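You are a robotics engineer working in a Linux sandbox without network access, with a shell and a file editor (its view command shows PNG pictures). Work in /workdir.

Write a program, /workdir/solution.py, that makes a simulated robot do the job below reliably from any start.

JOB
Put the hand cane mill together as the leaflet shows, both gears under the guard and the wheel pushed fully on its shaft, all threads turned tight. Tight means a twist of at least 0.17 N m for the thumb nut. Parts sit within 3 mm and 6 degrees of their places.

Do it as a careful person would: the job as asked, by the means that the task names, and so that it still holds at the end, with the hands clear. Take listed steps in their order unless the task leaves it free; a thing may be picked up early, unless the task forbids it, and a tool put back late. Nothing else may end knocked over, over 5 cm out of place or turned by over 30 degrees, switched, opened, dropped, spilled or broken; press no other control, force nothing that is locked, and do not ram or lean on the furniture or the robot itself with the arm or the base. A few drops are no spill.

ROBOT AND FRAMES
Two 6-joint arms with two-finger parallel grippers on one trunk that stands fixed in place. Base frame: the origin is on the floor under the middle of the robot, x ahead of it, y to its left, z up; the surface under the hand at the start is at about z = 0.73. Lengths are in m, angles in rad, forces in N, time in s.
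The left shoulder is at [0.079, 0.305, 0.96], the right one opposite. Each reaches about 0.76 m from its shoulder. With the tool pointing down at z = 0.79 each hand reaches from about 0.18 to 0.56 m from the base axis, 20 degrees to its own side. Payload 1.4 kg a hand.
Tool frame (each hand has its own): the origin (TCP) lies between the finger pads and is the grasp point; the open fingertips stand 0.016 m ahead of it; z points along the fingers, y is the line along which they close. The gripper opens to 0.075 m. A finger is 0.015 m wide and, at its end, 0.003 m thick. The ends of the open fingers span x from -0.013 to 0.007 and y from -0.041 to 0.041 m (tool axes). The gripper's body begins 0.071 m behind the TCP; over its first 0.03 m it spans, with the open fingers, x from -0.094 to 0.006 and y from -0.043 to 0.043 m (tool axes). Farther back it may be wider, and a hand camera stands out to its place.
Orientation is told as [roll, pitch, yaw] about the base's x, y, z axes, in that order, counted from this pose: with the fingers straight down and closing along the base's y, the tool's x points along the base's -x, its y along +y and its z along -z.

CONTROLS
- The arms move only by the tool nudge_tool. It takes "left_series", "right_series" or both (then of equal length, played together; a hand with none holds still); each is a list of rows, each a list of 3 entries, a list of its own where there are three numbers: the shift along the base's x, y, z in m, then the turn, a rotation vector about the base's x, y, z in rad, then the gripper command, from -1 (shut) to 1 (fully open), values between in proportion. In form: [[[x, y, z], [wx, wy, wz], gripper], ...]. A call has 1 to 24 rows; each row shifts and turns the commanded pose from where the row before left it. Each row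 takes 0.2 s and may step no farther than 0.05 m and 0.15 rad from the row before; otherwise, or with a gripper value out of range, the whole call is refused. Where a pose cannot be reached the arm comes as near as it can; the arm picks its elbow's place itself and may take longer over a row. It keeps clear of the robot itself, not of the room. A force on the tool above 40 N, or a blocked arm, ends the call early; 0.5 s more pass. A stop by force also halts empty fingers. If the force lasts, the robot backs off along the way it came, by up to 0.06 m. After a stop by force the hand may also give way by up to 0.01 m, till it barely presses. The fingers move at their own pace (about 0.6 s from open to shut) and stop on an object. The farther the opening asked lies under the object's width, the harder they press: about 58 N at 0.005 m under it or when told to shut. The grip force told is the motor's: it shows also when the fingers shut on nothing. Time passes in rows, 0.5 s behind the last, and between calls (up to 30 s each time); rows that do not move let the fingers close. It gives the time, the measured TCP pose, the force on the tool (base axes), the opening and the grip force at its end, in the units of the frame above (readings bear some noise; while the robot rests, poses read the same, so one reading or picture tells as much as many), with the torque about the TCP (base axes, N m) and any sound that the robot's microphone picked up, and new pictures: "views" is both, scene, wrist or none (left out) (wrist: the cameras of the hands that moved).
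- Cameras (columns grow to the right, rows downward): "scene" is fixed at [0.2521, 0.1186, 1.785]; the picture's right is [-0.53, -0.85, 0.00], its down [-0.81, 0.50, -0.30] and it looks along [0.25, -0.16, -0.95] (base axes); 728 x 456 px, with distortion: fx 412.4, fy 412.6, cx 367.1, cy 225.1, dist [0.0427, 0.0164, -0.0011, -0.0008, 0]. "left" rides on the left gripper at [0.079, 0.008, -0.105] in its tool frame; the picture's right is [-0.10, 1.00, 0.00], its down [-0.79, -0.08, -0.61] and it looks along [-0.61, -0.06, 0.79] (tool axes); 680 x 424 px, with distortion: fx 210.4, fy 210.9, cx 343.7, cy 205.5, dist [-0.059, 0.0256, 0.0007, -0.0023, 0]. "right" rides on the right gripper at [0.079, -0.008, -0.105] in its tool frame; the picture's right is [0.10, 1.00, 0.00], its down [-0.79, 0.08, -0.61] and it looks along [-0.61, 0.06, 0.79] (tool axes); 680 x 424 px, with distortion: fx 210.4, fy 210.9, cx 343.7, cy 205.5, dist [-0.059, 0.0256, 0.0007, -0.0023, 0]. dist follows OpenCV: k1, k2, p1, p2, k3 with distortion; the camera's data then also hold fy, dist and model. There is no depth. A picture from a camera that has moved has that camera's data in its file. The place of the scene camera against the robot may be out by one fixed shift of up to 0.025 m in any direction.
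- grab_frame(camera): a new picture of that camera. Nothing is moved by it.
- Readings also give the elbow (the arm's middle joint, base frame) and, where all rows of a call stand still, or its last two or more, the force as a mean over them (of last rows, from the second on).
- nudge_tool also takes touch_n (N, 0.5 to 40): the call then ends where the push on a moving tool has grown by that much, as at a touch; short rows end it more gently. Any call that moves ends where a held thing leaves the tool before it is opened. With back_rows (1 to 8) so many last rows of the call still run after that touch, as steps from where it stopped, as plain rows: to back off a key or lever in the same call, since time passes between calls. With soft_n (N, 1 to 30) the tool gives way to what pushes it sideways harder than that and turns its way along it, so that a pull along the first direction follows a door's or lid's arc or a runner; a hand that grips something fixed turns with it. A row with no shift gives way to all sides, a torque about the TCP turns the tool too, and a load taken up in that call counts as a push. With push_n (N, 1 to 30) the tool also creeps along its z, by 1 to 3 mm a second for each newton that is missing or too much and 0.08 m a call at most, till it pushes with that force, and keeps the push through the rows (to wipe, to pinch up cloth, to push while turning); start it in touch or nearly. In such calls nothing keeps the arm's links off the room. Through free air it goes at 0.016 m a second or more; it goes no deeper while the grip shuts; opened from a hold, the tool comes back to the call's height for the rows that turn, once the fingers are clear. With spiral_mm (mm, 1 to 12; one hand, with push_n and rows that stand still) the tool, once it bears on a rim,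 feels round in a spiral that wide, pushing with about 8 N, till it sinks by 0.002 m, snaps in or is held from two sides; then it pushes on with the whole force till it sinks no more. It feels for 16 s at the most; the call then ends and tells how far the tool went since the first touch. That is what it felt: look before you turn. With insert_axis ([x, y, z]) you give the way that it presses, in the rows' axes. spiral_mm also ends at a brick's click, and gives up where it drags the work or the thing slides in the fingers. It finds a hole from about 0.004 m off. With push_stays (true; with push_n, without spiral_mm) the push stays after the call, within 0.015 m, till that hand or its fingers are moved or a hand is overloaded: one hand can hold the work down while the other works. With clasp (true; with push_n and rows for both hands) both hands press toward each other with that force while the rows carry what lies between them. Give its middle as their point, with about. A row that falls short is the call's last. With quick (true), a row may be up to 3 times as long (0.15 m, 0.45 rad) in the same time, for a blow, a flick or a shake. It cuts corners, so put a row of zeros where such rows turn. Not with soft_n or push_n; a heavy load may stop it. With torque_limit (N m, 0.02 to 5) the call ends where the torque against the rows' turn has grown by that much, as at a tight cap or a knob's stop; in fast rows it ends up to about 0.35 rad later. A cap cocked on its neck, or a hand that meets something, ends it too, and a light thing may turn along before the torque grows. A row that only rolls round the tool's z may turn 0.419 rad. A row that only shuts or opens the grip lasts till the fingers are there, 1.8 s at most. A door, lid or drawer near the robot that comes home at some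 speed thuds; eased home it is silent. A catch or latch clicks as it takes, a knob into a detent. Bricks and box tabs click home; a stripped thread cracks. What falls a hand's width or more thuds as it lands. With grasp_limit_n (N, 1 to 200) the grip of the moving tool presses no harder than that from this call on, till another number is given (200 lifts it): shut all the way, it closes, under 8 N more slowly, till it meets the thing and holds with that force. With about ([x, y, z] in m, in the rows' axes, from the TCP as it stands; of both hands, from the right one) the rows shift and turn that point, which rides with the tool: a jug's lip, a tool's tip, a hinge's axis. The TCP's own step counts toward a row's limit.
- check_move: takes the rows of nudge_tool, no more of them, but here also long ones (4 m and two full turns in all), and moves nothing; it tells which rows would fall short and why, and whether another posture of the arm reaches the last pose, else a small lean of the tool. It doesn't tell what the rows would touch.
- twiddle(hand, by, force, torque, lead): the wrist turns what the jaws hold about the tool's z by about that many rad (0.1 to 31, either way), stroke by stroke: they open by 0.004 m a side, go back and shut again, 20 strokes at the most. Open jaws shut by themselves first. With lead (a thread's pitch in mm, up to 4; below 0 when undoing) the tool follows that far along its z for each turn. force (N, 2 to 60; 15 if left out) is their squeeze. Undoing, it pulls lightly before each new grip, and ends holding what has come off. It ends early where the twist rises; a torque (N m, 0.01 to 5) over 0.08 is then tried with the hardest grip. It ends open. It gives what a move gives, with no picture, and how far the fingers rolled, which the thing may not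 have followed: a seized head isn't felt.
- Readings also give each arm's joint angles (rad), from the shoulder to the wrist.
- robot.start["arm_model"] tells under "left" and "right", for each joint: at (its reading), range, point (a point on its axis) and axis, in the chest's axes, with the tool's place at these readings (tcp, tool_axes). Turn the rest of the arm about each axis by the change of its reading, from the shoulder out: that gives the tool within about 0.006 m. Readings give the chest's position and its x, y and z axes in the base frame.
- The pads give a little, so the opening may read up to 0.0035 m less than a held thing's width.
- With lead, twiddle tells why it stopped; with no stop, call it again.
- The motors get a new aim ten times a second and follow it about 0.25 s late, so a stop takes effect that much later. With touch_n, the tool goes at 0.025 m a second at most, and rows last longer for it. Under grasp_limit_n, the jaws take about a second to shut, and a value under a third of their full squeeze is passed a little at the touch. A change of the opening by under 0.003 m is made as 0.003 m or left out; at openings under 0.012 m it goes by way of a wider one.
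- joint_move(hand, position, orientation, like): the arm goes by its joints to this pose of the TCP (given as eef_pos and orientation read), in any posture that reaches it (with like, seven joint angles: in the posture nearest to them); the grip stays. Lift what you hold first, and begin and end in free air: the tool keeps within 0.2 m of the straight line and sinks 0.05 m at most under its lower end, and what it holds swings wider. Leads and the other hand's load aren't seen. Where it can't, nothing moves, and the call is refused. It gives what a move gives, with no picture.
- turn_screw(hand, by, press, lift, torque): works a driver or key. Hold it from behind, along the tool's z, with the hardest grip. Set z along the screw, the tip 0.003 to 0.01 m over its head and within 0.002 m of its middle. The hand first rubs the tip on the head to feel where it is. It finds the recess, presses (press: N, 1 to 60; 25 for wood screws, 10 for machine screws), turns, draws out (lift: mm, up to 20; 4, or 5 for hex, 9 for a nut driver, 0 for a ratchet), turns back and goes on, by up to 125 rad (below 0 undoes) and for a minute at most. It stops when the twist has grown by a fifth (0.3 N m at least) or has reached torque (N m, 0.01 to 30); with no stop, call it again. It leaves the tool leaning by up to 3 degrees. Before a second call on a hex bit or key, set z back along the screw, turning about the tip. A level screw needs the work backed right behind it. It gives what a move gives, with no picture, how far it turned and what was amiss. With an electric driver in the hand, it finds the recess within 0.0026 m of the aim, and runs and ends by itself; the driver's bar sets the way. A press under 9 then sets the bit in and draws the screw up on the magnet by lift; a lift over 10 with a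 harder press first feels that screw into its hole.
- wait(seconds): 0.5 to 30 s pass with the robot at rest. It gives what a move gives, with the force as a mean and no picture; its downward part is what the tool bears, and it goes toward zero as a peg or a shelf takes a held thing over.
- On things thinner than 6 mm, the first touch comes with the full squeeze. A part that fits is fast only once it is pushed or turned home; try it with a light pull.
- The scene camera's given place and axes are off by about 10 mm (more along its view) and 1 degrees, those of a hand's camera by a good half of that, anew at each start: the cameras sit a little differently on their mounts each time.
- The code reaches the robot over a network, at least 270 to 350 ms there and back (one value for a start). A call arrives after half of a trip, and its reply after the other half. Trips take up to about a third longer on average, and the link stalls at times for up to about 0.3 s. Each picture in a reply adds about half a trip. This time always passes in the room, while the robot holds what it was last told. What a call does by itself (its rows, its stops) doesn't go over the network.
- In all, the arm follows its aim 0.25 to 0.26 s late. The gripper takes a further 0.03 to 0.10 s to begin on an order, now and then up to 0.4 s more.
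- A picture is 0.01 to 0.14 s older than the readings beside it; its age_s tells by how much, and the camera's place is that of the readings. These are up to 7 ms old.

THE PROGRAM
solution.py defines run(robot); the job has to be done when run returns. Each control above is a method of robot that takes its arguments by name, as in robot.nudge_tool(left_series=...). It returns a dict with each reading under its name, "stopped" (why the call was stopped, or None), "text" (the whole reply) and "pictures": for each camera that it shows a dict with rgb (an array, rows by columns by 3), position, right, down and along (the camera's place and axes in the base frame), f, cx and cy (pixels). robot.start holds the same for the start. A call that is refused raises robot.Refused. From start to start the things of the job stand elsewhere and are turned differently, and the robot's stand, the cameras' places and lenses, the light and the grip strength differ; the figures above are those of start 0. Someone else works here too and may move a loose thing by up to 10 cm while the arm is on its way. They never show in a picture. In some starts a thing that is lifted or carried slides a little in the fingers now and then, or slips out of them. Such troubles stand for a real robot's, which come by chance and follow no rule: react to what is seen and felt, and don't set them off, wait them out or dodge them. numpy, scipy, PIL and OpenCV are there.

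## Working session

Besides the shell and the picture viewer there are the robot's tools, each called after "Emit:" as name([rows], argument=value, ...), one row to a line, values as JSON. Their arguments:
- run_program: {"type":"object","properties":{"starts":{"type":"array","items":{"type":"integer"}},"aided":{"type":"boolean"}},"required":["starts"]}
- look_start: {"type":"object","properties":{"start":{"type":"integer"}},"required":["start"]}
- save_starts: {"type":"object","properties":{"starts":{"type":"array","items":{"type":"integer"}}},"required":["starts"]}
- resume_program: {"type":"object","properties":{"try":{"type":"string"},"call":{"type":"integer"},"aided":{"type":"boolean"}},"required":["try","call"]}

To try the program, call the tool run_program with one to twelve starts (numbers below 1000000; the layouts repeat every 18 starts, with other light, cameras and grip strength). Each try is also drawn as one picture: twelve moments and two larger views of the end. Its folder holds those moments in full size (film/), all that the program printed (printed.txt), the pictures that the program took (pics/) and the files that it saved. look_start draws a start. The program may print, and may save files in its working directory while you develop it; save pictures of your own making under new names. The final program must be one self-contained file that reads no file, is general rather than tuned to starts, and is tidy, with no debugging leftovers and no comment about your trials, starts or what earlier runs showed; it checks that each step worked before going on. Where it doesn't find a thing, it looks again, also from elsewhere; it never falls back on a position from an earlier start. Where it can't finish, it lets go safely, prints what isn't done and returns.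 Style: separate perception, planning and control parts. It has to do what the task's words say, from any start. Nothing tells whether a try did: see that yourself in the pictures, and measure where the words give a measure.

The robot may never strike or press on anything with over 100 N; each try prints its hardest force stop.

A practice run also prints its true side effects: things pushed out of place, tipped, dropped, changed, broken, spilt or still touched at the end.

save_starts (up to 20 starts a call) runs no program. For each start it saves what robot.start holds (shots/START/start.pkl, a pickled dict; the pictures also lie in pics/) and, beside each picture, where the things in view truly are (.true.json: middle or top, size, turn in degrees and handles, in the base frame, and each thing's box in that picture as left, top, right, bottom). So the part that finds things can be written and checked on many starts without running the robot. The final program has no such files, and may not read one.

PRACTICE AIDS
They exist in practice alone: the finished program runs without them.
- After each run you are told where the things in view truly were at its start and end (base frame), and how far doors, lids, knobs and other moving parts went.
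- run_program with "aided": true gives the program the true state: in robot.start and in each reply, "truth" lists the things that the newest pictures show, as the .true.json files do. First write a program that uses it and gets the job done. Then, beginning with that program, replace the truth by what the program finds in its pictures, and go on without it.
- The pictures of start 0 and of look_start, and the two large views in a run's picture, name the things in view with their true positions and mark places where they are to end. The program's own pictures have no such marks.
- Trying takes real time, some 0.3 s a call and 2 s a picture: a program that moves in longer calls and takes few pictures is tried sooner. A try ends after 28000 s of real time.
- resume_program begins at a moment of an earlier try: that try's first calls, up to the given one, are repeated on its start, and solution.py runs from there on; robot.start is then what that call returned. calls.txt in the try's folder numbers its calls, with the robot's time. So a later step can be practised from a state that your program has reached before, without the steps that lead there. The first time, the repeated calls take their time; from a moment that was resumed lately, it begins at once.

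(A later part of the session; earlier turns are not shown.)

```bash
cd /workdir; cat src/a_geom.py src/d_chain.py src/e_estimate.py
```

```text
"""Puts the hand cane mill together with two soft arms, guided by models fitted to the cameras' pictures."""
import itertools
from collections import Counter, namedtuple
from functools import cached_property

import cv2
import numpy as np
from scipy.ndimage import map_coordinates
from scipy.spatial import ConvexHull, cKDTree
from scipy.spatial.transform import Rotation

# ======================================================================================
# Geometry
# ======================================================================================
MM = 1e-3
DEG = np.pi / 180
X, Y, Z = np.eye(3)
SAME = np.eye(4)
TOOL_DOWN = np.diag([-1.0, 1.0, -1.0])
TABLE = 0.73
NEAR_EDGE = 0.18
FAR_ENOUGH = 0.024


def norm(v):
    return np.linalg.norm(v, axis=-1)


def unit(v):
    return v / (norm(v)[..., None] + 1e-12)


def ramp(value, low, high):
    return np.clip((value - low) / (high - low), 0, 1)


def wrap(angle, period=2 * np.pi):
    return (angle + period / 2) % period - period / 2


def skew(v):
    return np.array([[0, -v[2], v[1]], [v[2], 0, -v[0]], [-v[1], v[0], 0]])


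def rot(vector):
    return cv2.Rodrigues(np.array(vector, float))[0]


def turns(axis, angles):
    """Rotation matrices about one unit axis, for an angle or an array of them."""
    K, angles = skew(axis), np.asarray(angles, float)[..., None, None]
    return np.eye(3) + np.sin(angles) * K + (1 - np.cos(angles)) * (K @ K)


def rotvec(R):
    """Rotation vector of a matrix, exact also for very small turns."""
    s = 0.5 * np.array([R[2, 1] - R[1, 2], R[0, 2] - R[2, 0], R[1, 0] - R[0, 1]])
    sine, cosine = norm(s), 0.5 * (np.trace(R) - 1)
    if cosine < -0.9:
        return cv2.Rodrigues(np.ascontiguousarray(R))[0].ravel()
    return s * (np.arctan2(sine, cosine) / sine if sine > 1e-9 else 1.0)


def aligning(a, b):
    """The smallest rotation that takes direction a to direction b."""
    a, b = unit(np.asarray(a, float)), unit(np.asarray(b, float))
    axis = np.cross(a, b)
    if norm(axis) < 1e-6:
        axis = np.cross(a, X if abs(a[0]) < 0.9 else Y)
    return rot(unit(axis) * np.arccos(np.clip(a @ b, -1, 1)))


def orthonormal(R):
    u, _, vt = np.linalg.svd(R)
    return u @ vt


def pose(p=(0, 0, 0), R=np.eye(3)):
    p, R = np.asarray(p, float), np.asarray(R, float)
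    T = np.zeros(np.broadcast_shapes(p.shape[:-1], R.shape[:-2]) + (4, 4))
    T[..., :3, :3], T[..., :3, 3], T[..., 3, 3] = R, p, 1
    return T


def flat_pose(x, y, z, yaw=0.0):
    return pose((x, y, z), turns(Z, yaw))


def mm_pose(x, y, z, R=np.eye(3)):
    return pose(np.array([x, y, z]) * MM, R)


def inv(T):
    R = np.swapaxes(T[..., :3, :3], -1, -2)
    return pose(-(R @ T[..., :3, 3:])[..., 0], R)


def apply(T, points):
    """Points moved by a pose; by each of them if T is an array of poses."""
    shift = T[:3, 3] if T.ndim == 2 else T[..., None, :3, 3]
    return np.asarray(points) @ np.swapaxes(T[..., :3, :3], -1, -2) + shift


def shifted(T, shift):
    return pose(T[..., :3, 3] + shift, T[..., :3, :3])


def stepped(T, step):
    """The pose shifted by step[:3] and turned by step[3:], both in its own axes."""
    return T @ pose(step[:3], rot(step[3:]))


def step_between(A, B):
    D = inv(A) @ B
    return np.r_[D[:3, 3], rotvec(D[:3, :3])]


def blend(A, B, share):
    return stepped(A, share * step_between(A, B))


def carried(T):
    """Maps a step of a parent to the step of a child that sits at T in it."""
    R = T[:3, :3].T
    return np.block([[R, -R @ skew(T[:3, 3])], [np.zeros((3, 3)), R]])


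def heading(T):
    return np.arctan2(T[1, 0], T[0, 0])


def scatter(shift, turn, R=np.eye(3)):
    """Covariance of a step, from deviations in mm and degrees along axes that R takes the step's axes to."""
    sigma = np.r_[np.ones(3) * shift * MM, np.ones(3) * turn * DEG]
    B = np.kron(np.eye(2), R)
    return B.T @ np.diag(sigma ** 2) @ B


def square_root(covariance):
    values, vectors = np.linalg.eigh(covariance)
    return vectors * np.sqrt(np.maximum(values, 0))


def thinned(points, spacing):
    return points[np.sort(np.unique(np.round(points / spacing).astype(int), axis=0, return_index=True)[1])]


# Convex solids are given by their corners, in millimetres.
def box(x0, x1, y0, y1, z0, z1):
    return np.array(list(itertools.product((x0, x1), (y0, y1), (z0, z1))), float)


def block(x0, x1, y0, y1, z0, z1, bevel, drop):
    """A box whose top edges are chamfered."""
    top = box(x0 + bevel, x1 - bevel, y0 + bevel, y1 - bevel, z1, z1)[::2]
    return np.vstack([box(x0, x1, y0, y1, z0, z1 - drop), top])


def lathe(profile, axis=2, at=(0, 0, 0), sides=24, phase=0.0, arc=None):
    """A convex body of revolution from (radius, height) pairs."""
    angles = phase + np.arange(sides) * 2 * np.pi / sides if arc is None else np.linspace(*arc, sides // 2 + 1)
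    rings = [np.c_[r * np.cos(angles), r * np.sin(angles), np.full(len(angles), h)] for r, h in profile]
    return np.roll(np.vstack(rings), axis - 2, axis=1) + at


def basin(x, y, radius, wall, floor, height, fillet=0.0):
    """The floor and the wall pieces of a dish with round corners, and with a round heel if a fillet is given."""
    heel = [(radius - fillet * (1 - np.sin(a)), fillet * (1 - np.cos(a))) for a in np.linspace(0, np.pi / 2, 5)]
    section = (heel if fillet else [(radius - wall, 0), (radius, 0)]) + [(radius, height), (radius - wall, height)]
    ring = [np.array([[i * (x - radius) + r * np.cos(a), j * (y - radius) + r * np.sin(a), z] for r, z in section])
            for k, (i, j) in enumerate(((1, 1), (-1, 1), (-1, -1), (1, -1)))
            for a in np.linspace(k, k + 1, 5) * np.pi / 2]
    inner = np.array([piece[0] for piece in ring])
    return [np.vstack([inner, inner + Z * floor])] + [np.vstack([ring[i - 1], ring[i]]) for i in range(len(ring))]


def turned(points, angle, axis=Z):
    return points @ turns(axis, angle).T


def painted(paint, solids):
    return [(solid, paint) for solid in solids]


class Shape:
    """A union of painted convex solids less some cut-outs."""

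    def __init__(self, solids, cuts=(), step=1.5):
        self.corners = [np.asarray(v, float) * MM for v, _ in solids]
        self.paints = np.array([paint for _, paint in solids])
        self.hulls = [ConvexHull(v) for v in self.corners + [np.asarray(v, float) * MM for v in cuts]]
        self.faces = [np.unique(h.equations.round(7), axis=0) for h in self.hulls]
        planes = np.tile([0.0, 0.0, 0.0, -1.0], (len(self.faces), max(map(len, self.faces)), 1))
        for padded, face in zip(planes, self.faces):
            padded[:len(face)] = face
        self.planes, self.cut_planes = planes[:len(solids)], planes[len(solids):]
        self.centres = np.array([(v.min(0) + v.max(0)) / 2 for v in self.corners])
        self.radii = np.array([norm(v - c).max() for v, c in zip(self.corners, self.centres)])
        self.vertices = np.vstack(self.corners)
        self.low, self.high = self.vertices.min(0), self.vertices.max(0)
        self.middle = (self.low + self.high) / 2
        self.radius = norm(self.vertices - self.middle).max()
        self.step = step * MM
        self.skins = {}

    @cached_property
    def edges(self):
        """Points along the creases and along the seams of round faces, which can become silhouettes."""
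        rows = []
        for index, hull in enumerate(self.hulls):
            for f, (triangle, neighbours) in enumerate(zip(hull.simplices, hull.neighbors)):
                for k, g in enumerate(neighbours):
                    na, nb = hull.equations[f, :3], hull.equations[g, :3]
                    if g > f and na @ nb < 0.9995:
                        a, b = hull.points[triangle[k - 1]], hull.points[triangle[k - 2]]
                        count = int(round(norm(a - b) / self.step + 0.3))
                        rows += [(*(a + (b - a) * (i + 0.5) / count), *(b - a), *na, *nb, index) for i in range(count)]
        rows = np.array(rows)
        points, along, na, nb, solid = rows[:, :3], unit(rows[:, 3:6]), rows[:, 6:9], rows[:, 9:12], rows[:, 12]
        smooth, whole = (na * nb).sum(1) > 0.9, solid < len(self.corners)
        filled = np.mean([self.contains(points + 0.15 * MM * (na * np.cos(a) + np.cross(along, na) * np.sin(a)))
                          for a in (np.arange(24) + 0.5) * np.pi / 12], axis=0)
        crease = (abs(filled - 0.5) > 0.05) & (filled > 0.02) & (filled < 0.98)
        keep = np.where(smooth, (filled < 0.52) & (filled > 0.3) & whole, crease)
        paints = self.paints[np.where(whole, solid, 0).astype(int)]
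        return Edges(points[keep], along[keep], np.stack([na, nb], axis=1)[keep], smooth[keep], paints[keep])

    @cached_property
    def marks(self):
        """Points well inside the solids, with their paints."""
        rows = [np.c_[c + 0.65 * (v - c), np.full(len(v), paint)]
                for v, c, paint in zip(self.corners, (v.mean(0) for v in self.corners), self.paints)]
        return thinned(np.vstack(rows), self.radius / 5)

    def skin(self, spacing):
        """Points all over the solids' surfaces, about spacing millimetres apart."""
        if spacing not in self.skins:
            points = [self.vertices]
            for hull in self.hulls[:len(self.corners)]:
                for corners in hull.points[hull.simplices]:
                    count = int(1.5 * norm(corners - np.roll(corners, 1, 0)).max() / (spacing * MM)) + 1
                    i, j = np.triu_indices(count + 1)
                    points.append(np.c_[i, j - i, count - j] / count @ corners)
            self.skins[spacing] = thinned(np.vstack(points), spacing * MM)
        return self.skins[spacing]

    def contains(self, points):
        inside = np.zeros(len(points), bool)
        for planes, centre, radius in zip(self.planes, self.centres, self.radii):
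            near = np.flatnonzero(((points - centre) ** 2).sum(1) <= radius ** 2)
            inside[near] |= (points[near] @ planes[:, :3].T + planes[:, 3]).max(1) < 0
        for planes in self.cut_planes:
            inside &= (points @ planes[:, :3].T + planes[:, 3]).max(1) > 0
        return inside

    @cached_property
    def field(self):
        """Origin, cell size and values of a grid of distances from the solids."""
        cell = max(1.5 * MM, self.radius / 70)
        origin = self.low - FAR_ENOUGH
        values = np.full(np.ceil((self.high + FAR_ENOUGH - origin) / cell).astype(int) + 1, FAR_ENOUGH, np.float32)
        for corners, faces in zip(self.corners, self.faces):
            low, high = corners.min(0), corners.max(0)
            part = tuple(slice(int((a - FAR_ENOUGH - o) / cell), int((b + FAR_ENOUGH - o) / cell) + 1)
                         for a, b, o in zip(low, high, origin))
            x, y, z = axes = [(o + i * cell).astype(np.float32) for o, i in zip(origin, np.ogrid[part])]
            outside = np.sqrt(sum((v - np.clip(v, a, b)) ** 2 for v, a, b in zip(axes, low, high)))
            depth = np.where(outside > 0, outside, -1).astype(np.float32)
            for a, b, c, d in faces.astype(np.float32):
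                np.maximum(depth, a * x + b * y + (c * z + d), out=depth)
            np.minimum(values[part], depth, out=values[part])
        return origin, cell, values

    def distance(self, points):
        """Each point's distance from the solids, negative inside and FAR_ENOUGH at most."""
        origin, cell, values = self.field
        return map_coordinates(values, ((points - origin) / cell).T, order=1, cval=FAR_ENOUGH)

    def cast(self, origin, rays, shrink=0.0):
        """Distance along each unit ray to the first solid (inf for none), and that solid's paint."""
        reach, paint = np.full(len(rays), np.inf), np.zeros(len(rays), int)
        to = self.middle - origin
        near = np.flatnonzero(to @ to - np.maximum(rays @ to, 0) ** 2 < self.radius ** 2)
        if len(near):
            to = self.centres - origin
            i, j = np.nonzero((to ** 2).sum(1) - np.maximum(rays[near] @ to.T, 0) ** 2 < self.radii ** 2)
            i = near[i]
            height = (self.planes[..., :3] @ origin + self.planes[..., 3] + shrink)[j]
            rate = (self.planes[j, :, :3] @ rays[i, :, None])[..., 0] + 1e-12
            t = -height / rate
            enter = np.where(rate < 0, t, 0).max(1)
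            hit = np.flatnonzero((enter > 0) & (enter < np.where(rate > 0, t, np.inf).min(1)))
            hit = hit[np.argsort(-enter[hit])]
            reach[i[hit]], paint[i[hit]] = enter[hit], self.paints[j[hit]]
        return reach, paint


Edges = namedtuple('Edges', 'points along normals smooth paints')


# ======================================================================================
# Kinematics
# ======================================================================================
class Chain:
    """One arm: a turning base, three pitch joints, and a wrist that swings sideways and rolls."""
    JOINTS = [0, 1, 3, 4, 5, 6]

    def __init__(self, model, chest):
        self.mirrored = model['axis'][0][2] > 0
        at, points = self.posture(model['at']), np.array(model['point'])[self.JOINTS]
        self.low, self.high = np.sort([self.posture(limits) for limits in np.transpose(model['range'])], axis=0)
        self.base = chest @ pose(np.r_[points[0, :2], points[1, 2]])
        self.shoulder = norm(points[1, :2] - points[0, :2])
        self.upper, self.fore = norm(points[2] - points[1]), norm(points[3] - points[2])
        outward = turns(Z, -at[0]) @ X
        forearm = points[3] - points[2]
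        self.kink = at[1] + at[2] - np.arctan2(forearm @ outward, forearm[2])
        pitch = at[1:4].sum()
        down = outward * np.sin(pitch) + Z * np.cos(pitch)
        self.drop = (points[4] - points[3]) @ down
        self.tcp = np.array(model['tool_axes']) @ (model['tcp'] - points[3] - self.drop * down)
        self.low[2] = self.kink + 10 * DEG

    def posture(self, readings):
        """The joint angles, counted alike for both arms."""
        q = np.array(readings)[self.JOINTS]
        return q * [-1, 1, 1, 1, -1, -1] + [0, 0, 0, 0, np.pi, 0] if self.mirrored else q

    def links(self, q):
        """Poses of the upper arm, the forearm, the wrist and the tool; q may be an array of postures."""
        q = np.moveaxis(q, -1, 0)
        T = self.base @ pose(R=turns(Z, -q[0])) @ pose(X * self.shoulder, turns(Y, q[1]))
        fore = T @ pose(Z * self.upper, turns(Y, q[2] - self.kink))
        wrist = fore @ pose(Z * self.fore, turns(Y, q[3] + self.kink))
        tool = wrist @ pose(Z * self.drop, turns(X, np.pi / 2 - q[4]) @ turns(Z, -q[5])) @ pose(self.tcp)
        return T, fore, wrist, tool

    def tool(self, q):
        return self.links(q)[3]

    def solve(self, T):
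        """The joint angles for tool poses; NaN where the arm is too short."""
        T = inv(self.base) @ T
        wrist = T[..., :3, 3] - T[..., :3, :3] @ self.tcp
        azimuth = np.arctan2(wrist[..., 1], wrist[..., 0])
        R = turns(Z, -azimuth) @ T[..., :3, :3]
        pitch = np.arctan2(R[..., 0, 2], R[..., 2, 2]) % (2 * np.pi)
        out = norm(wrist[..., :2]) - self.shoulder - self.drop * np.sin(pitch)
        up = wrist[..., 2] - self.drop * np.cos(pitch)
        cosine = (out ** 2 + up ** 2 - self.upper ** 2 - self.fore ** 2) / (2 * self.upper * self.fore)
        bend = np.arccos(np.where(abs(cosine) <= 1, cosine, np.nan))
        lift = np.arctan2(out, up) - np.arctan2(self.fore * np.sin(bend), self.upper + self.fore * np.cos(bend))
        return np.stack([-azimuth, lift, bend + self.kink, pitch - lift - bend - self.kink,
                         np.pi / 2 + np.arcsin(np.clip(R[..., 1, 2], -1, 1)),
                         np.arctan2(-R[..., 1, 0], R[..., 1, 1])], axis=-1)

    def room(self, q):
        """How far each joint is from its nearer limit."""
        return np.nan_to_num(np.minimum(q - self.low, self.high - q), nan=-1)

    def strain(self, q):
        """A cost that grows toward the joints' limits, the stretched elbow and the wrist's singular posture."""
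        room = self.room(q) - np.array([0, 0, 10, 0, 8, 0]) * DEG
        return np.where(room.min(-1) > 4 * DEG, (ramp(room, 26 * DEG, 4 * DEG) ** 2).sum(-1), np.inf)

    def jacobian(self, q):
        """The tool's step, in its own axes, for a turn of each joint."""
        T = self.tool(q + np.vstack([np.zeros(6), 1e-5 * np.eye(6)]))
        return np.array([step_between(T[0], t) for t in T[1:]]).T / 1e-5

    def gravity(self, q, load):
        """The torque of the arm's own weight, and of a load at the tool, about each joint."""
        upper, fore, wrist, tool = self.links(q + np.vstack([np.zeros(6), 1e-5 * np.eye(6)]))
        masses = [(1.5, upper, Z * self.upper / 2), (1.0, fore, Z * self.fore / 2), (0.45, wrist, (-0.04, 0, 0.074)),
                  (0.4, tool, -self.tcp), (0.6, tool, (-0.035, 0, -0.09)), (load, tool, (0, 0, 0))]
        energy = sum(9.81 * mass * (T[:, 2, :3] @ np.asarray(at, float) + T[:, 2, 3]) for mass, T, at in masses)
        return (energy[0] - energy[1:]) / 1e-5


# ======================================================================================
# Perception: one joint estimate of the arms' errors, the cameras' places and the things' poses
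# ======================================================================================
class Estimate:
    """An extended Kalman filter whose state is the errors of a tree of nodes."""

    def __init__(self):
        self.nodes, self.covariance = [], np.zeros((0, 0))

    def add(self, node, covariance):
        size = len(self.covariance)
        self.covariance = np.pad(self.covariance, (0, len(covariance)))
        self.covariance[size:, size:] = covariance
        self.nodes.append(node)
        return slice(size, size + len(covariance))

    def relation(self, a, b):
        """The pose of node b in node a (None is the base), and the gradient of its step by the state."""
        if a is None:
            return b.pose, b.gradient()
        T = inv(a.pose) @ b.pose
        return T, b.gradient() - carried(T) @ a.gradient()

    def doubt(self, a, b):
        H = self.relation(a, b)[1]
        return H @ self.covariance @ H.T

    def correct(self, a, b, information, pull, floor):
        """Takes in normal equations on the step of b in a, trusting them no further than the covariance floor."""
        H = self.relation(a, b)[1]
        cross = self.covariance @ H.T
        gain = cross @ np.linalg.inv(np.eye(6) + information @ (H @ cross + floor))
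        change = gain @ pull
        self.covariance -= gain @ information @ cross.T
        self.covariance = (self.covariance + self.covariance.T) / 2
        for node in self.nodes:
            node.absorb(change[node.rows])

    def fade(self, rows, keep, covariance):
        """Keeps a share of what is known of some rows, and adds fresh doubt."""
        self.covariance[rows] *= np.reshape(keep, (-1, 1))
        self.covariance[:, rows] *= keep
        self.covariance[rows, rows] += covariance


class Node:
    """Something that is fixed at an uncertain pose in its parent."""

    def __init__(self, estimate, parent, local, covariance):
        self.estimate, self.parent, self.local = estimate, parent, local
        self.rows = estimate.add(self, covariance)

    @property
    def pose(self):
        return self.local if self.parent is None else self.parent.pose @ self.local

    def gradient(self):
        size = len(self.estimate.covariance)
        J = np.zeros((6, size)) if self.parent is None else carried(self.local) @ self.parent.gradient()
        J[:, self.rows] += np.eye(6)
        return J

    def absorb(self, step):
        self.local = stepped(self.local, step)

    def loosen(self, covariance):
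        self.estimate.fade(self.rows, 1.0, covariance)

    def reset(self, parent, local, covariance):
        self.parent, self.local = parent, local
        self.estimate.fade(self.rows, 0.0, covariance)

    def move_to(self, parent):
        """Hands the node to another parent without moving it."""
        self.local, H = self.estimate.relation(parent, self)
        self.parent, P = parent, self.estimate.covariance
        P[self.rows] = H @ P
        P[:, self.rows] = P @ H.T


class Tool:
    """A hand's true pose. Each joint is off its reading by an offset, its give, its lash and a passing wobble."""
    DEVIATIONS = np.array([[0.5, 0.5, 0.6, 1.8, 1.8, 1.8], [0.05, 0.04, 0.06, 0.35, 0.35, 0.35],
                           [0.1, 0.2, 0.2, 0.3, 0.3, 0.3], [0.09, 0.07, 0.09, 0.2, 0.2, 0.25]]) * DEG

    def __init__(self, estimate, chain):
        self.estimate, self.chain = estimate, chain
        self.errors = np.zeros((4, 6))
        self.rows = estimate.add(self, np.diag(self.DEVIATIONS.ravel() ** 2))
        self.q, self.load, self.opening = None, 0.0, FULL_OPENING
        outward = turns(Z, np.sign(chain.base[1, 3]) * 32 * DEG)
        self.home = chain.solve(pose(chain.base[:3, 3] * (1, 1, 0) + outward @ (0.25, 0, 0.97), outward @ TOOL_DOWN))

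    def follow(self, q, opening):
        """Takes in the joints' readings after a move."""
        if self.q is not None:
            keep = np.exp(-norm(q - self.q) / 0.7)
            self.errors[3] *= keep
            wobble = slice(self.rows.stop - 6, self.rows.stop)
            self.estimate.fade(wobble, keep, np.diag(self.DEVIATIONS[3] ** 2 * (1 - keep ** 2)))
        self.q, self.opening, self.factors = q, opening, self._factors(q)
        self.absorb(np.zeros(24))

    def _factors(self, q):
        torque = self.chain.gravity(q, self.load)
        return np.array([np.ones(6), torque, np.tanh(torque / 0.05), np.ones(6)])

    def absorb(self, change):
        self.errors = self.errors + change.reshape(4, 6)
        self.posture = self.q + (self.errors * self.factors).sum(0)
        self.pose = self.chain.tool(self.posture)

    def gradient(self):
        J = np.zeros((6, len(self.estimate.covariance)))
        J[:, self.rows] = np.tile(self.chain.jacobian(self.posture), 4) * self.factors.ravel()
        return J

    def reading_for(self, posture):
        """What the joints read when the arm truly is in this posture."""
        errors = self.errors * self._factors(posture)
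        return posture - errors[:3].sum(0) - errors[3] * np.exp(-norm(posture - self.posture) / 0.7)

    def solids(self, posture=None):
        links = self.chain.links(self.posture if posture is None else posture)
        return hand_solids(links[3], self.opening) + [(CAMERA_STALK, links[3])] + list(zip(ARM_LINKS, links))


class Body(Node):
    """A thing of the job. It is lost while its pose is unknown."""

    def __init__(self, estimate, kind):
        super().__init__(estimate, None, SAME, np.zeros((6, 6)))
        self.kind, self.lost, self.seat = kind, True, None

    @property
    def held(self):
        return isinstance(self.parent, Tool)
```

```bash
cd /workdir; cat src/b_models.py
```

```text
# ======================================================================================
# Models of the kit, of the robot and of the job (millimetres)
# ======================================================================================
NONE, BLUE, BRASS, RED, YELLOW, BLACK, STEEL, WOOD, WHITE = range(9)
TRAY_FLOOR = 6 * MM
FRAME_BASE = 15.9 * MM
HALF_TURNS = {name: turns(axis, np.pi) for name, axis in zip('xyz', (X, Y, Z))}


def frame_shape():
    """The rollers lie along x, the wheel goes at +x, the guard at -x and the chute at -y."""
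    base = np.vstack([box(-100 + i, 100 - i, -85 + i, 85 - i, 4.7 + j, 15.9 - j)
                      for i, j in ((0, 2), (0.15, 1.23), (0.59, 0.59), (1.23, 0.15), (2, 0))])
    side = [block(45.2, 61.1, 15.5, 33.1, 15.9, 137.2, 1.4, 4.4), block(45.2, 61.1, -33.1, -15.5, 15.9, 137.2, 1.4, 4.4),
            box(45.2, 61.1, -15.5, 15.5, 15.9, 42.1), box(-30.1, 30.1, 51.7, 55.8, 15.9, 21.9)]
    side += [np.array([[x, k * y, z] for x in (49.1, 57.2) for y, z in ((33.1, 15.9), (60, 15.9), (33.1, 85.2))])
             for k in (1, -1)]
    rest = [box(-12.1, 12.1, -83.2, -59, 15.9, 34), block(-83.7, -64, -27.4, 27.4, 15.9, 29.4, 1.9, 6),
            box(-94.4, -90.9, -31, 31, 15.9, 26)]
    studs = [lathe([(3, 137.2), (3, 159)], at=(k * 53.1, k * 24, 0), sides=16) for k in (1, -1)]
    return Shape(painted(BLUE, [base] + side + [turned(v, np.pi) for v in side] + rest) + painted(STEEL, studs),
                 [box(-5.3, 5.3, -76.4, -65.8, 15.9, 34)])


def bearing_shape(height, grooves):
    h = height / 2
    solids = [box(-8.44, 8.44, -14.85, 14.85, -h, h), box(8.44, 11.28, -19.87, 19.87, -h, h),
              box(-11.28, -8.44, -19.87, 19.87, -h, h)]
    groove = lathe([(7.57, -11.28), (7.57, 11.28)], axis=0, at=(0, 0, h), arc=(np.pi, 2 * np.pi))
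    return Shape(painted(BRASS, solids), [groove, turned(groove, np.pi, X)][:grooves])


def roller_shape(long):
    steel = [lathe([(22.7, -40), (22.7, 40)], axis=0, sides=32), lathe([(6.95, -68.5), (6.95, -40)], axis=0),
             lathe([(6.95, 40), (6.95, 68)], axis=0)]
    if long:
        steel.append(lathe([(7, 68), (7, 92), (5, 95)], axis=0, sides=6))
    return Shape(painted(STEEL, steel) + [(lathe([(24.5, -77.7), (24.5, -68.5)], axis=0, sides=32), BLACK)])


def plate_shape():
    return Shape(painted(BLUE, [box(-63.1, 63.1, -33, 33, 0, 7.8), box(-23.3, 23.3, -5.45, 5.45, 7.8, 22.2)]),
                 [lathe([(3.7, 0), (3.7, 7.8)], at=(k * 53.1, k * 24, 0), sides=16) for k in (1, -1)])


def nut_shape():
    return Shape(painted(RED, [lathe([(7.9, 0), (7.9, 11)]), lathe([(12.35, 11), (12.35, 26.3)])]),
                 [lathe([(3.1, 0), (3.1, 26.3)], sides=16)])


def guard_shape():
    walls = [box(-11, -8, -31, 31, 0, 129), box(-8, 11, -31, -28, 0, 129), box(-8, 11, 28, 31, 0, 129),
             box(-8, 11, -28, 28, 126, 129)]
    return Shape(painted(YELLOW, walls) + [(lathe([(5.8, 129), (5.8, 143.6)], at=(-2.4, 0, 0)), BLACK)])


def chute_shape():
    return Shape(painted(STEEL, [box(-5, 5, -5, 5, 0, 60.5), box(-17.6, 17.6, -22, 40, 60.5, 62.7),
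                                 box(-17.6, -15.6, -22, 40, 62.7, 78), box(15.6, 17.6, -22, 40, 62.7, 78)]))


def wheel_shape():
    a = np.arange(16) * np.pi / 8
    section = np.c_[56.2 + 5.85 * np.cos(a), 0 * a, 5.85 + 5.85 * np.sin(a)]
    rim = [turned(np.vstack([section, turned(section, 10 * DEG)]), i * 10 * DEG) for i in range(36)]
    spokes = [turned(lathe([(4, 10.5), (4, 56.2)], axis=0, at=(0, 0, 5.85), sides=16), i * 60 * DEG) for i in range(6)]
    handle = lathe([(7.7, 10.3), (9, 51.7), (6, 58.1)], at=(52.1, 0, 0))
    return Shape(painted(RED, rim + spokes + [lathe([(12.5, 0), (12.5, 24)])]) + [(handle, WOOD)],
                 [lathe([(7.1, 0), (7.1, 24)], sides=6)])


def tray_shape(roller_x, stands):
    wood, cuts = [], []
    for x in (roller_x - 53.1, roller_x + 53.1):
        wood += [box(x - 4.8, x + 4.8, -49, -21, 6, 29), box(x - 4.8, x + 4.8, -49, -43, 29, 37.7),
                 box(x - 4.8, x + 4.8, -27, -21, 29, 37.7)]
    if stands:
        wood += [box(85.5, 110.5, -52.7, -27.7, 6, 21.7), box(66.8, 82.5, 68.6, 123.4, 6, 17.8),
                 box(54, 56.7, 64.2, 127.8, 6, 15.8)]
        cuts = [box(92.5, 103.5, -45.7, -34.7, 6, 21.7)]
    return Shape(painted(WHITE, basin(150, 165.1, 11.2, 4, 6, 13.1)) + painted(WOOD, wood), cuts, step=2.5)


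Grip = namedtuple('Grip', 'centre axis width cost')


def grips(xs, ys, zs, axis, width, cost=0.0):
    """Places where the fingers can close along axis, on a grid of centres."""
    return [Grip(np.array(c, float) * MM, axis, width * MM, cost) for c in itertools.product(xs, ys, zs)]


def round_grips(centres, spin, width, cost=0.0):
    """Places where the fingers can close on a round body from any side."""
    across = X if spin[0] == 0 else Y
    return [Grip(np.array(c, float) * MM, turns(spin, a) @ across, width * MM, cost)
            for c in centres for a in np.arange(0, 180, 15) * DEG]


class Kind:
    """What is known of one kind of thing: its shape, mass, grips, symmetries and the sides it can lie on."""

    def __init__(self, name, shape, mass=0.0, grips=(), twins=(), spin=None, beds=(), odd_beds=()):
        self.name, self.shape, self.mass, self.grips, self.spin = name, shape, mass, grips, spin
        self.twins = pose(R=np.array([np.eye(3)] + [HALF_TURNS[axis] for axis in twins]))
        if spin is not None:
            self.twins = pose(R=turns(spin, np.arange(24) * 15 * DEG))
        self.beds = [self._lying_on(down) for down in beds]
        self.every_bed = self.beds + [self._lying_on(down) for down in odd_beds]
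        self.paint = shape.paints[0]

    def _lying_on(self, down):
        """The pose on the plane z = 0, with the middle over the origin, on the face that looks most nearly down."""
        faces = ConvexHull(self.shape.vertices).equations
        face = faces[np.argmax(faces[:, :3] @ np.asarray(down, float))]
        R = aligning(face[:3], -Z)
        return pose(np.r_[-(R @ self.shape.middle)[:2], -face[3]], R)


def bearing_kind(name, height, grooves, twins, beds):
    levels = np.linspace(5 - height / 2, height / 2 - 5, 3 if height < 30 else 5)
    places = (grips([0], [0], levels, X, 22.6) + grips([0], [-9, 9], levels, X, 22.6, 0.3)
              + grips([0], [0], levels, Y, 39.7, 1.5) + grips([0], [-11, 11], [0], Z, height, 1.0))
    return Kind(name, bearing_shape(height, grooves), height * 0.005, places, twins, beds=beds)


def roller_kind(name, long):
    places = round_grips([(0, 0, 0), (-7, 0, 0)], X, 45) + round_grips([(7, 0, 0), (-14, 0, 0)], X, 45, 0.5)
    return Kind(name, roller_shape(long), 0.5, places, spin=X, odd_beds=[(0.02, 0, -1)])


FRAME = Kind('frame', frame_shape(), 2.2, odd_beds=[-Z], grips=(
    grips([-53.1, 53.1], [-24.3, 24.3], [112], X, 16) + grips([-53.1, 53.1], [-24.3, 24.3], [112], Y, 17.6)))
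HALF = bearing_kind('half bearing', 23.6, 1, 'z', [-Z, Z, X, Y])
DOUBLE = bearing_kind('double bearing', 45.7, 2, 'xyz', [-Z, X, Y])
SHORT = roller_kind('short roller', False)
LONG = roller_kind('long roller', True)
PAN = Kind('juice pan', Shape(painted(STEEL, basin(42.2, 49.5, 8, 1.3, 2.5, 19.4, 3.3))), 0.1, twins='z', beds=[-Z, Z],
           grips=grips([-41.3, 41.3], [-32, -16, 0, 16, 32], [12, 15], X, 2) + grips([0], [-48.6, 48.6], [12, 15], Y, 2))
PLATE = Kind('top plate', plate_shape(), 0.2, twins='z', beds=[-Z], odd_beds=[(0, 0.46, 0.89)], grips=(
    grips([-8, 0, 8], [0], [18.5, 20, 21.5], Y, 10.9) + grips([-20, 0, 20], [0], [6], Y, 66, 1.0)))
NUT = Kind('thumb nut', nut_shape(), 0.01, spin=Z, beds=[-Z, Z], odd_beds=[(1, 0, -0.4)], grips=(
    round_grips([(0, 0, 18)], Z, 24.7) + grips([0], [0], [13], Z, 26.3, 1.0)))
GUARD = Kind('gear guard', guard_shape(), 0.1, beds=[-Z, -X, X, Y, -Y], grips=(
    round_grips([(-2.4, 0, 137.5), (-2.4, 0, 140)], Z, 11.6) + grips([0], [0], [70, 100, 120], Y, 62, 0.3)
    + grips([0], [-26, 26], [70, 100, 122], X, 22, 0.6)))
CHUTE = Kind('feed chute', chute_shape(), 0.05, beds=[(0, 1, -0.58), (0, -1, -0.28), (1, 0, -0.21), (-1, 0, -0.21)],
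             odd_beds=[Z, X, -X], grips=(
    grips([0], [-12, 0, 12, 26], [69], X, 35.2) + grips([0], [0], [32, 44], X, 10, 0.7)
    + grips([0], [0], [32, 44], Y, 10, 0.7) + grips([-14, 14], [-12, 9, 30], [69.2], Z, 17.5, 0.7)
    + grips([-12, 12], [9], [66], Y, 62, 1.2)))
WHEEL = Kind('hand wheel', wheel_shape(), 0.25, beds=[-Z], odd_beds=[(-0.4, 0, 0.9)], grips=(
    round_grips([(0, 0, 18), (0, 0, 20.5)], Z, 25) + round_grips([(52.1, 0, 45)], Z, 17.6, 2.5)))
LEFT_TRAY = Kind('left tray', tray_shape(-40.2, True), odd_beds=[-Z])
RIGHT_TRAY = Kind('right tray', tray_shape(-15, False), odd_beds=[-Z])

# The trays' compartments: where the parts are looked for first.
KIT = {LEFT_TRAY: [(HALF, mm_pose(100, -113.5, 17.9)), (DOUBLE, mm_pose(35, -113.5, 28.9)),
                   (HALF, mm_pose(-30, -113.5, 17.9, HALF_TURNS['x'])), (NUT, mm_pose(-95, -113.5, 6)),
                   (SHORT, mm_pose(-40.2, -35, 36.3)), (PAN, mm_pose(-65, 80, 6)), (GUARD, mm_pose(71, 96, 6)),
                   (CHUTE, mm_pose(98, -40.2, 6))],
       RIGHT_TRAY: [(HALF, mm_pose(-100, -113.5, 17.9)), (DOUBLE, mm_pose(-35, -113.5, 28.9)),
                    (HALF, mm_pose(30, -113.5, 17.9, HALF_TURNS['x'])), (NUT, mm_pose(94.5, -113.5, 6)),
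                    (LONG, mm_pose(-15, -35, 36.3, turns(X, 22 * DEG))),
                    (PLATE, mm_pose(84, 80, 6, turns(Z, 90 * DEG))), (WHEEL, mm_pose(-58, 85, 6, turns(Z, 150 * DEG)))]}

# The hand, in the tool's frame. A finger is given by its sections: z, front x, back x, inner y, outer y.
FINGER_SECTIONS = [(8.6, 9.2, -1.9, -1.2, 1.3), (-16.1, 8.6, -24.8, -0.6, 6.0), (-39.1, 8.9, -43.5, 0, 16.0),
                   (-52.4, 8.6, -66.4, 0, 21.3), (-58.1, 9.1, -88.5, 0, 22.5), (-64.8, 9.1, -88.5, 0, 22.5)]
PAD = np.array([0, 0, 6]) * MM
FINGERTIP = np.array([2, 0, 15]) * MM
EYE = np.array([79, 0, -105]) * MM
FULL_OPENING = 0.075


def finger_shape(side, sections):
    rings = [box(back, front, side * inner, side * outer, z, z)[::2] for z, front, back, inner, outer in sections]
    return Shape(painted(BLACK, [np.vstack(pair) for pair in zip(rings, rings[1:])]))


FINGERS = [finger_shape(side, FINGER_SECTIONS) for side in (1, -1)]
FINGER_BLADES = [finger_shape(side, FINGER_SECTIONS[:4]) for side in (1, -1)]
FINGER_HULLS = [finger_shape(side, [(15, 7, -3, 0, 3), (8.6, 9.2, -10.4, 0, 3.3)]
                             + [(z, front, max(1.16 * z - 20.4, -88.5), 0, outer) for z, front, _, _, outer in FINGER_SECTIONS[1:]])
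                for side in (1, -1)]
PALM = Shape(painted(BLACK, [box(-93, 6, -43, 43, -90, -71), box(-90, 9, -30, 30, -71, -59),
                             box(-92, -72, -20, 20, -112, -90), lathe([(29, -90), (29, -195)], at=(-44, 0, 0), sides=16)]))
CAMERA_STALK = Shape(painted(BLACK, [box(-16, 80, -12, 12, -138, -120), box(66, 106, -26, 26, -138, -96)]))
ARM_LINKS = [Shape(painted(WHITE, [lathe([(50, -45), (50, 310)], sides=8)])),
             Shape(painted(WHITE, [lathe([(62, -45), (62, 60), (42, 250)], sides=8)])),
             Shape(painted(BLACK, [lathe([(37, -42), (37, 42)], axis=1, sides=8), box(-90, -20, -33, 33, 0, 108)]))]
ROBOT_BEAM = Shape(painted(BLACK, [box(0, 160, -560, 560, 790, 895)]))


def hand_solids(tool, opening, fingers=FINGERS):
    return [(shape, tool @ pose(Y * side * opening / 2)) for shape, side in zip(fingers, (1, -1))] + [(PALM, tool)]


# The leaflet: each part's seat in the frame. A part comes in by way of lead, meets the seat's mouth depth before it is
# home, and is let go at one of the offsets in release (the first is best), as the fingers do not fit everywhere.
Seat = namedtuple('Seat', 'kind pose lead depth release lean', defaults=[[(0, 0, 0)], 180])
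UP_SIDE_DOWN = HALF_TURNS['x']
ON_SHAFT = mm_pose(68, 0, 0, np.c_[Y, Z, X]) @ pose(R=turns(Z, np.arange(6) * 60 * DEG))
THREAD_PITCH, NUT_TORQUE = 1.0, 0.28
SLIDES = [(0, 0, 0), (0, 0, 6), (0, 0, 12), (0, 0, 18)]
LEAFLET = [Seat(PAN, mm_pose(0, 0, 15.9), [(0, 105, 24), (0, 92, 12), (0, 45, 11)], 0, [(0, 22, 8), (0, 34, 8)]),
           Seat(HALF, mm_pose(53.1, 0, 53.9), [(0, 0, 112)], 95.1, SLIDES),
           Seat(HALF, mm_pose(-53.1, 0, 53.9), [(0, 0, 112)], 95.1, SLIDES),
           Seat(SHORT, mm_pose(0, 0, 65.5), [(0, 0, 105)], 22, [(0, 0, 0), (0, 0, 4), (0, 0, 8)]),
           Seat(DOUBLE, mm_pose(53.1, 0, 88.8), [(0, 0, 88)], 71.2, SLIDES[:2]),
           Seat(DOUBLE, mm_pose(-53.1, 0, 88.8), [(0, 0, 88)], 71.2, SLIDES[:2]),
           Seat(LONG, mm_pose(0, 0, 111.5), [(0, 0, 60)], 22),
           Seat(HALF, mm_pose(53.1, 0, 123.7, UP_SIDE_DOWN), [(0, 0, 42)], 25.3, [(0, 0, 12), (0, 0, 15)]),
           Seat(HALF, mm_pose(-53.1, 0, 123.7, UP_SIDE_DOWN), [(0, 0, 42)], 25.3, [(0, 0, 12), (0, 0, 15)]),
           Seat(PLATE, mm_pose(0, 0, 137.2), [(0, 0, 38)], 21.8),
           Seat(NUT, mm_pose(53.1, 24, 145), [(0, 0, 30)], 14, lean=2),
           Seat(NUT, mm_pose(-53.1, -24, 145), [(0, 0, 30)], 14, lean=2),
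           Seat(CHUTE, mm_pose(0, -71.1, 15.9), [(0, -22, 32), (0, 0, 24)], 18.1),
           Seat(GUARD, mm_pose(-77.8, 0, 15.9), [(-34, 0, 22), (0, 0, 19)], 13.5),
           Seat(WHEEL, mm_pose(68, 0, 111.5, turns(Y, 90 * DEG)), [(42, 0, 0)], 27)]
```

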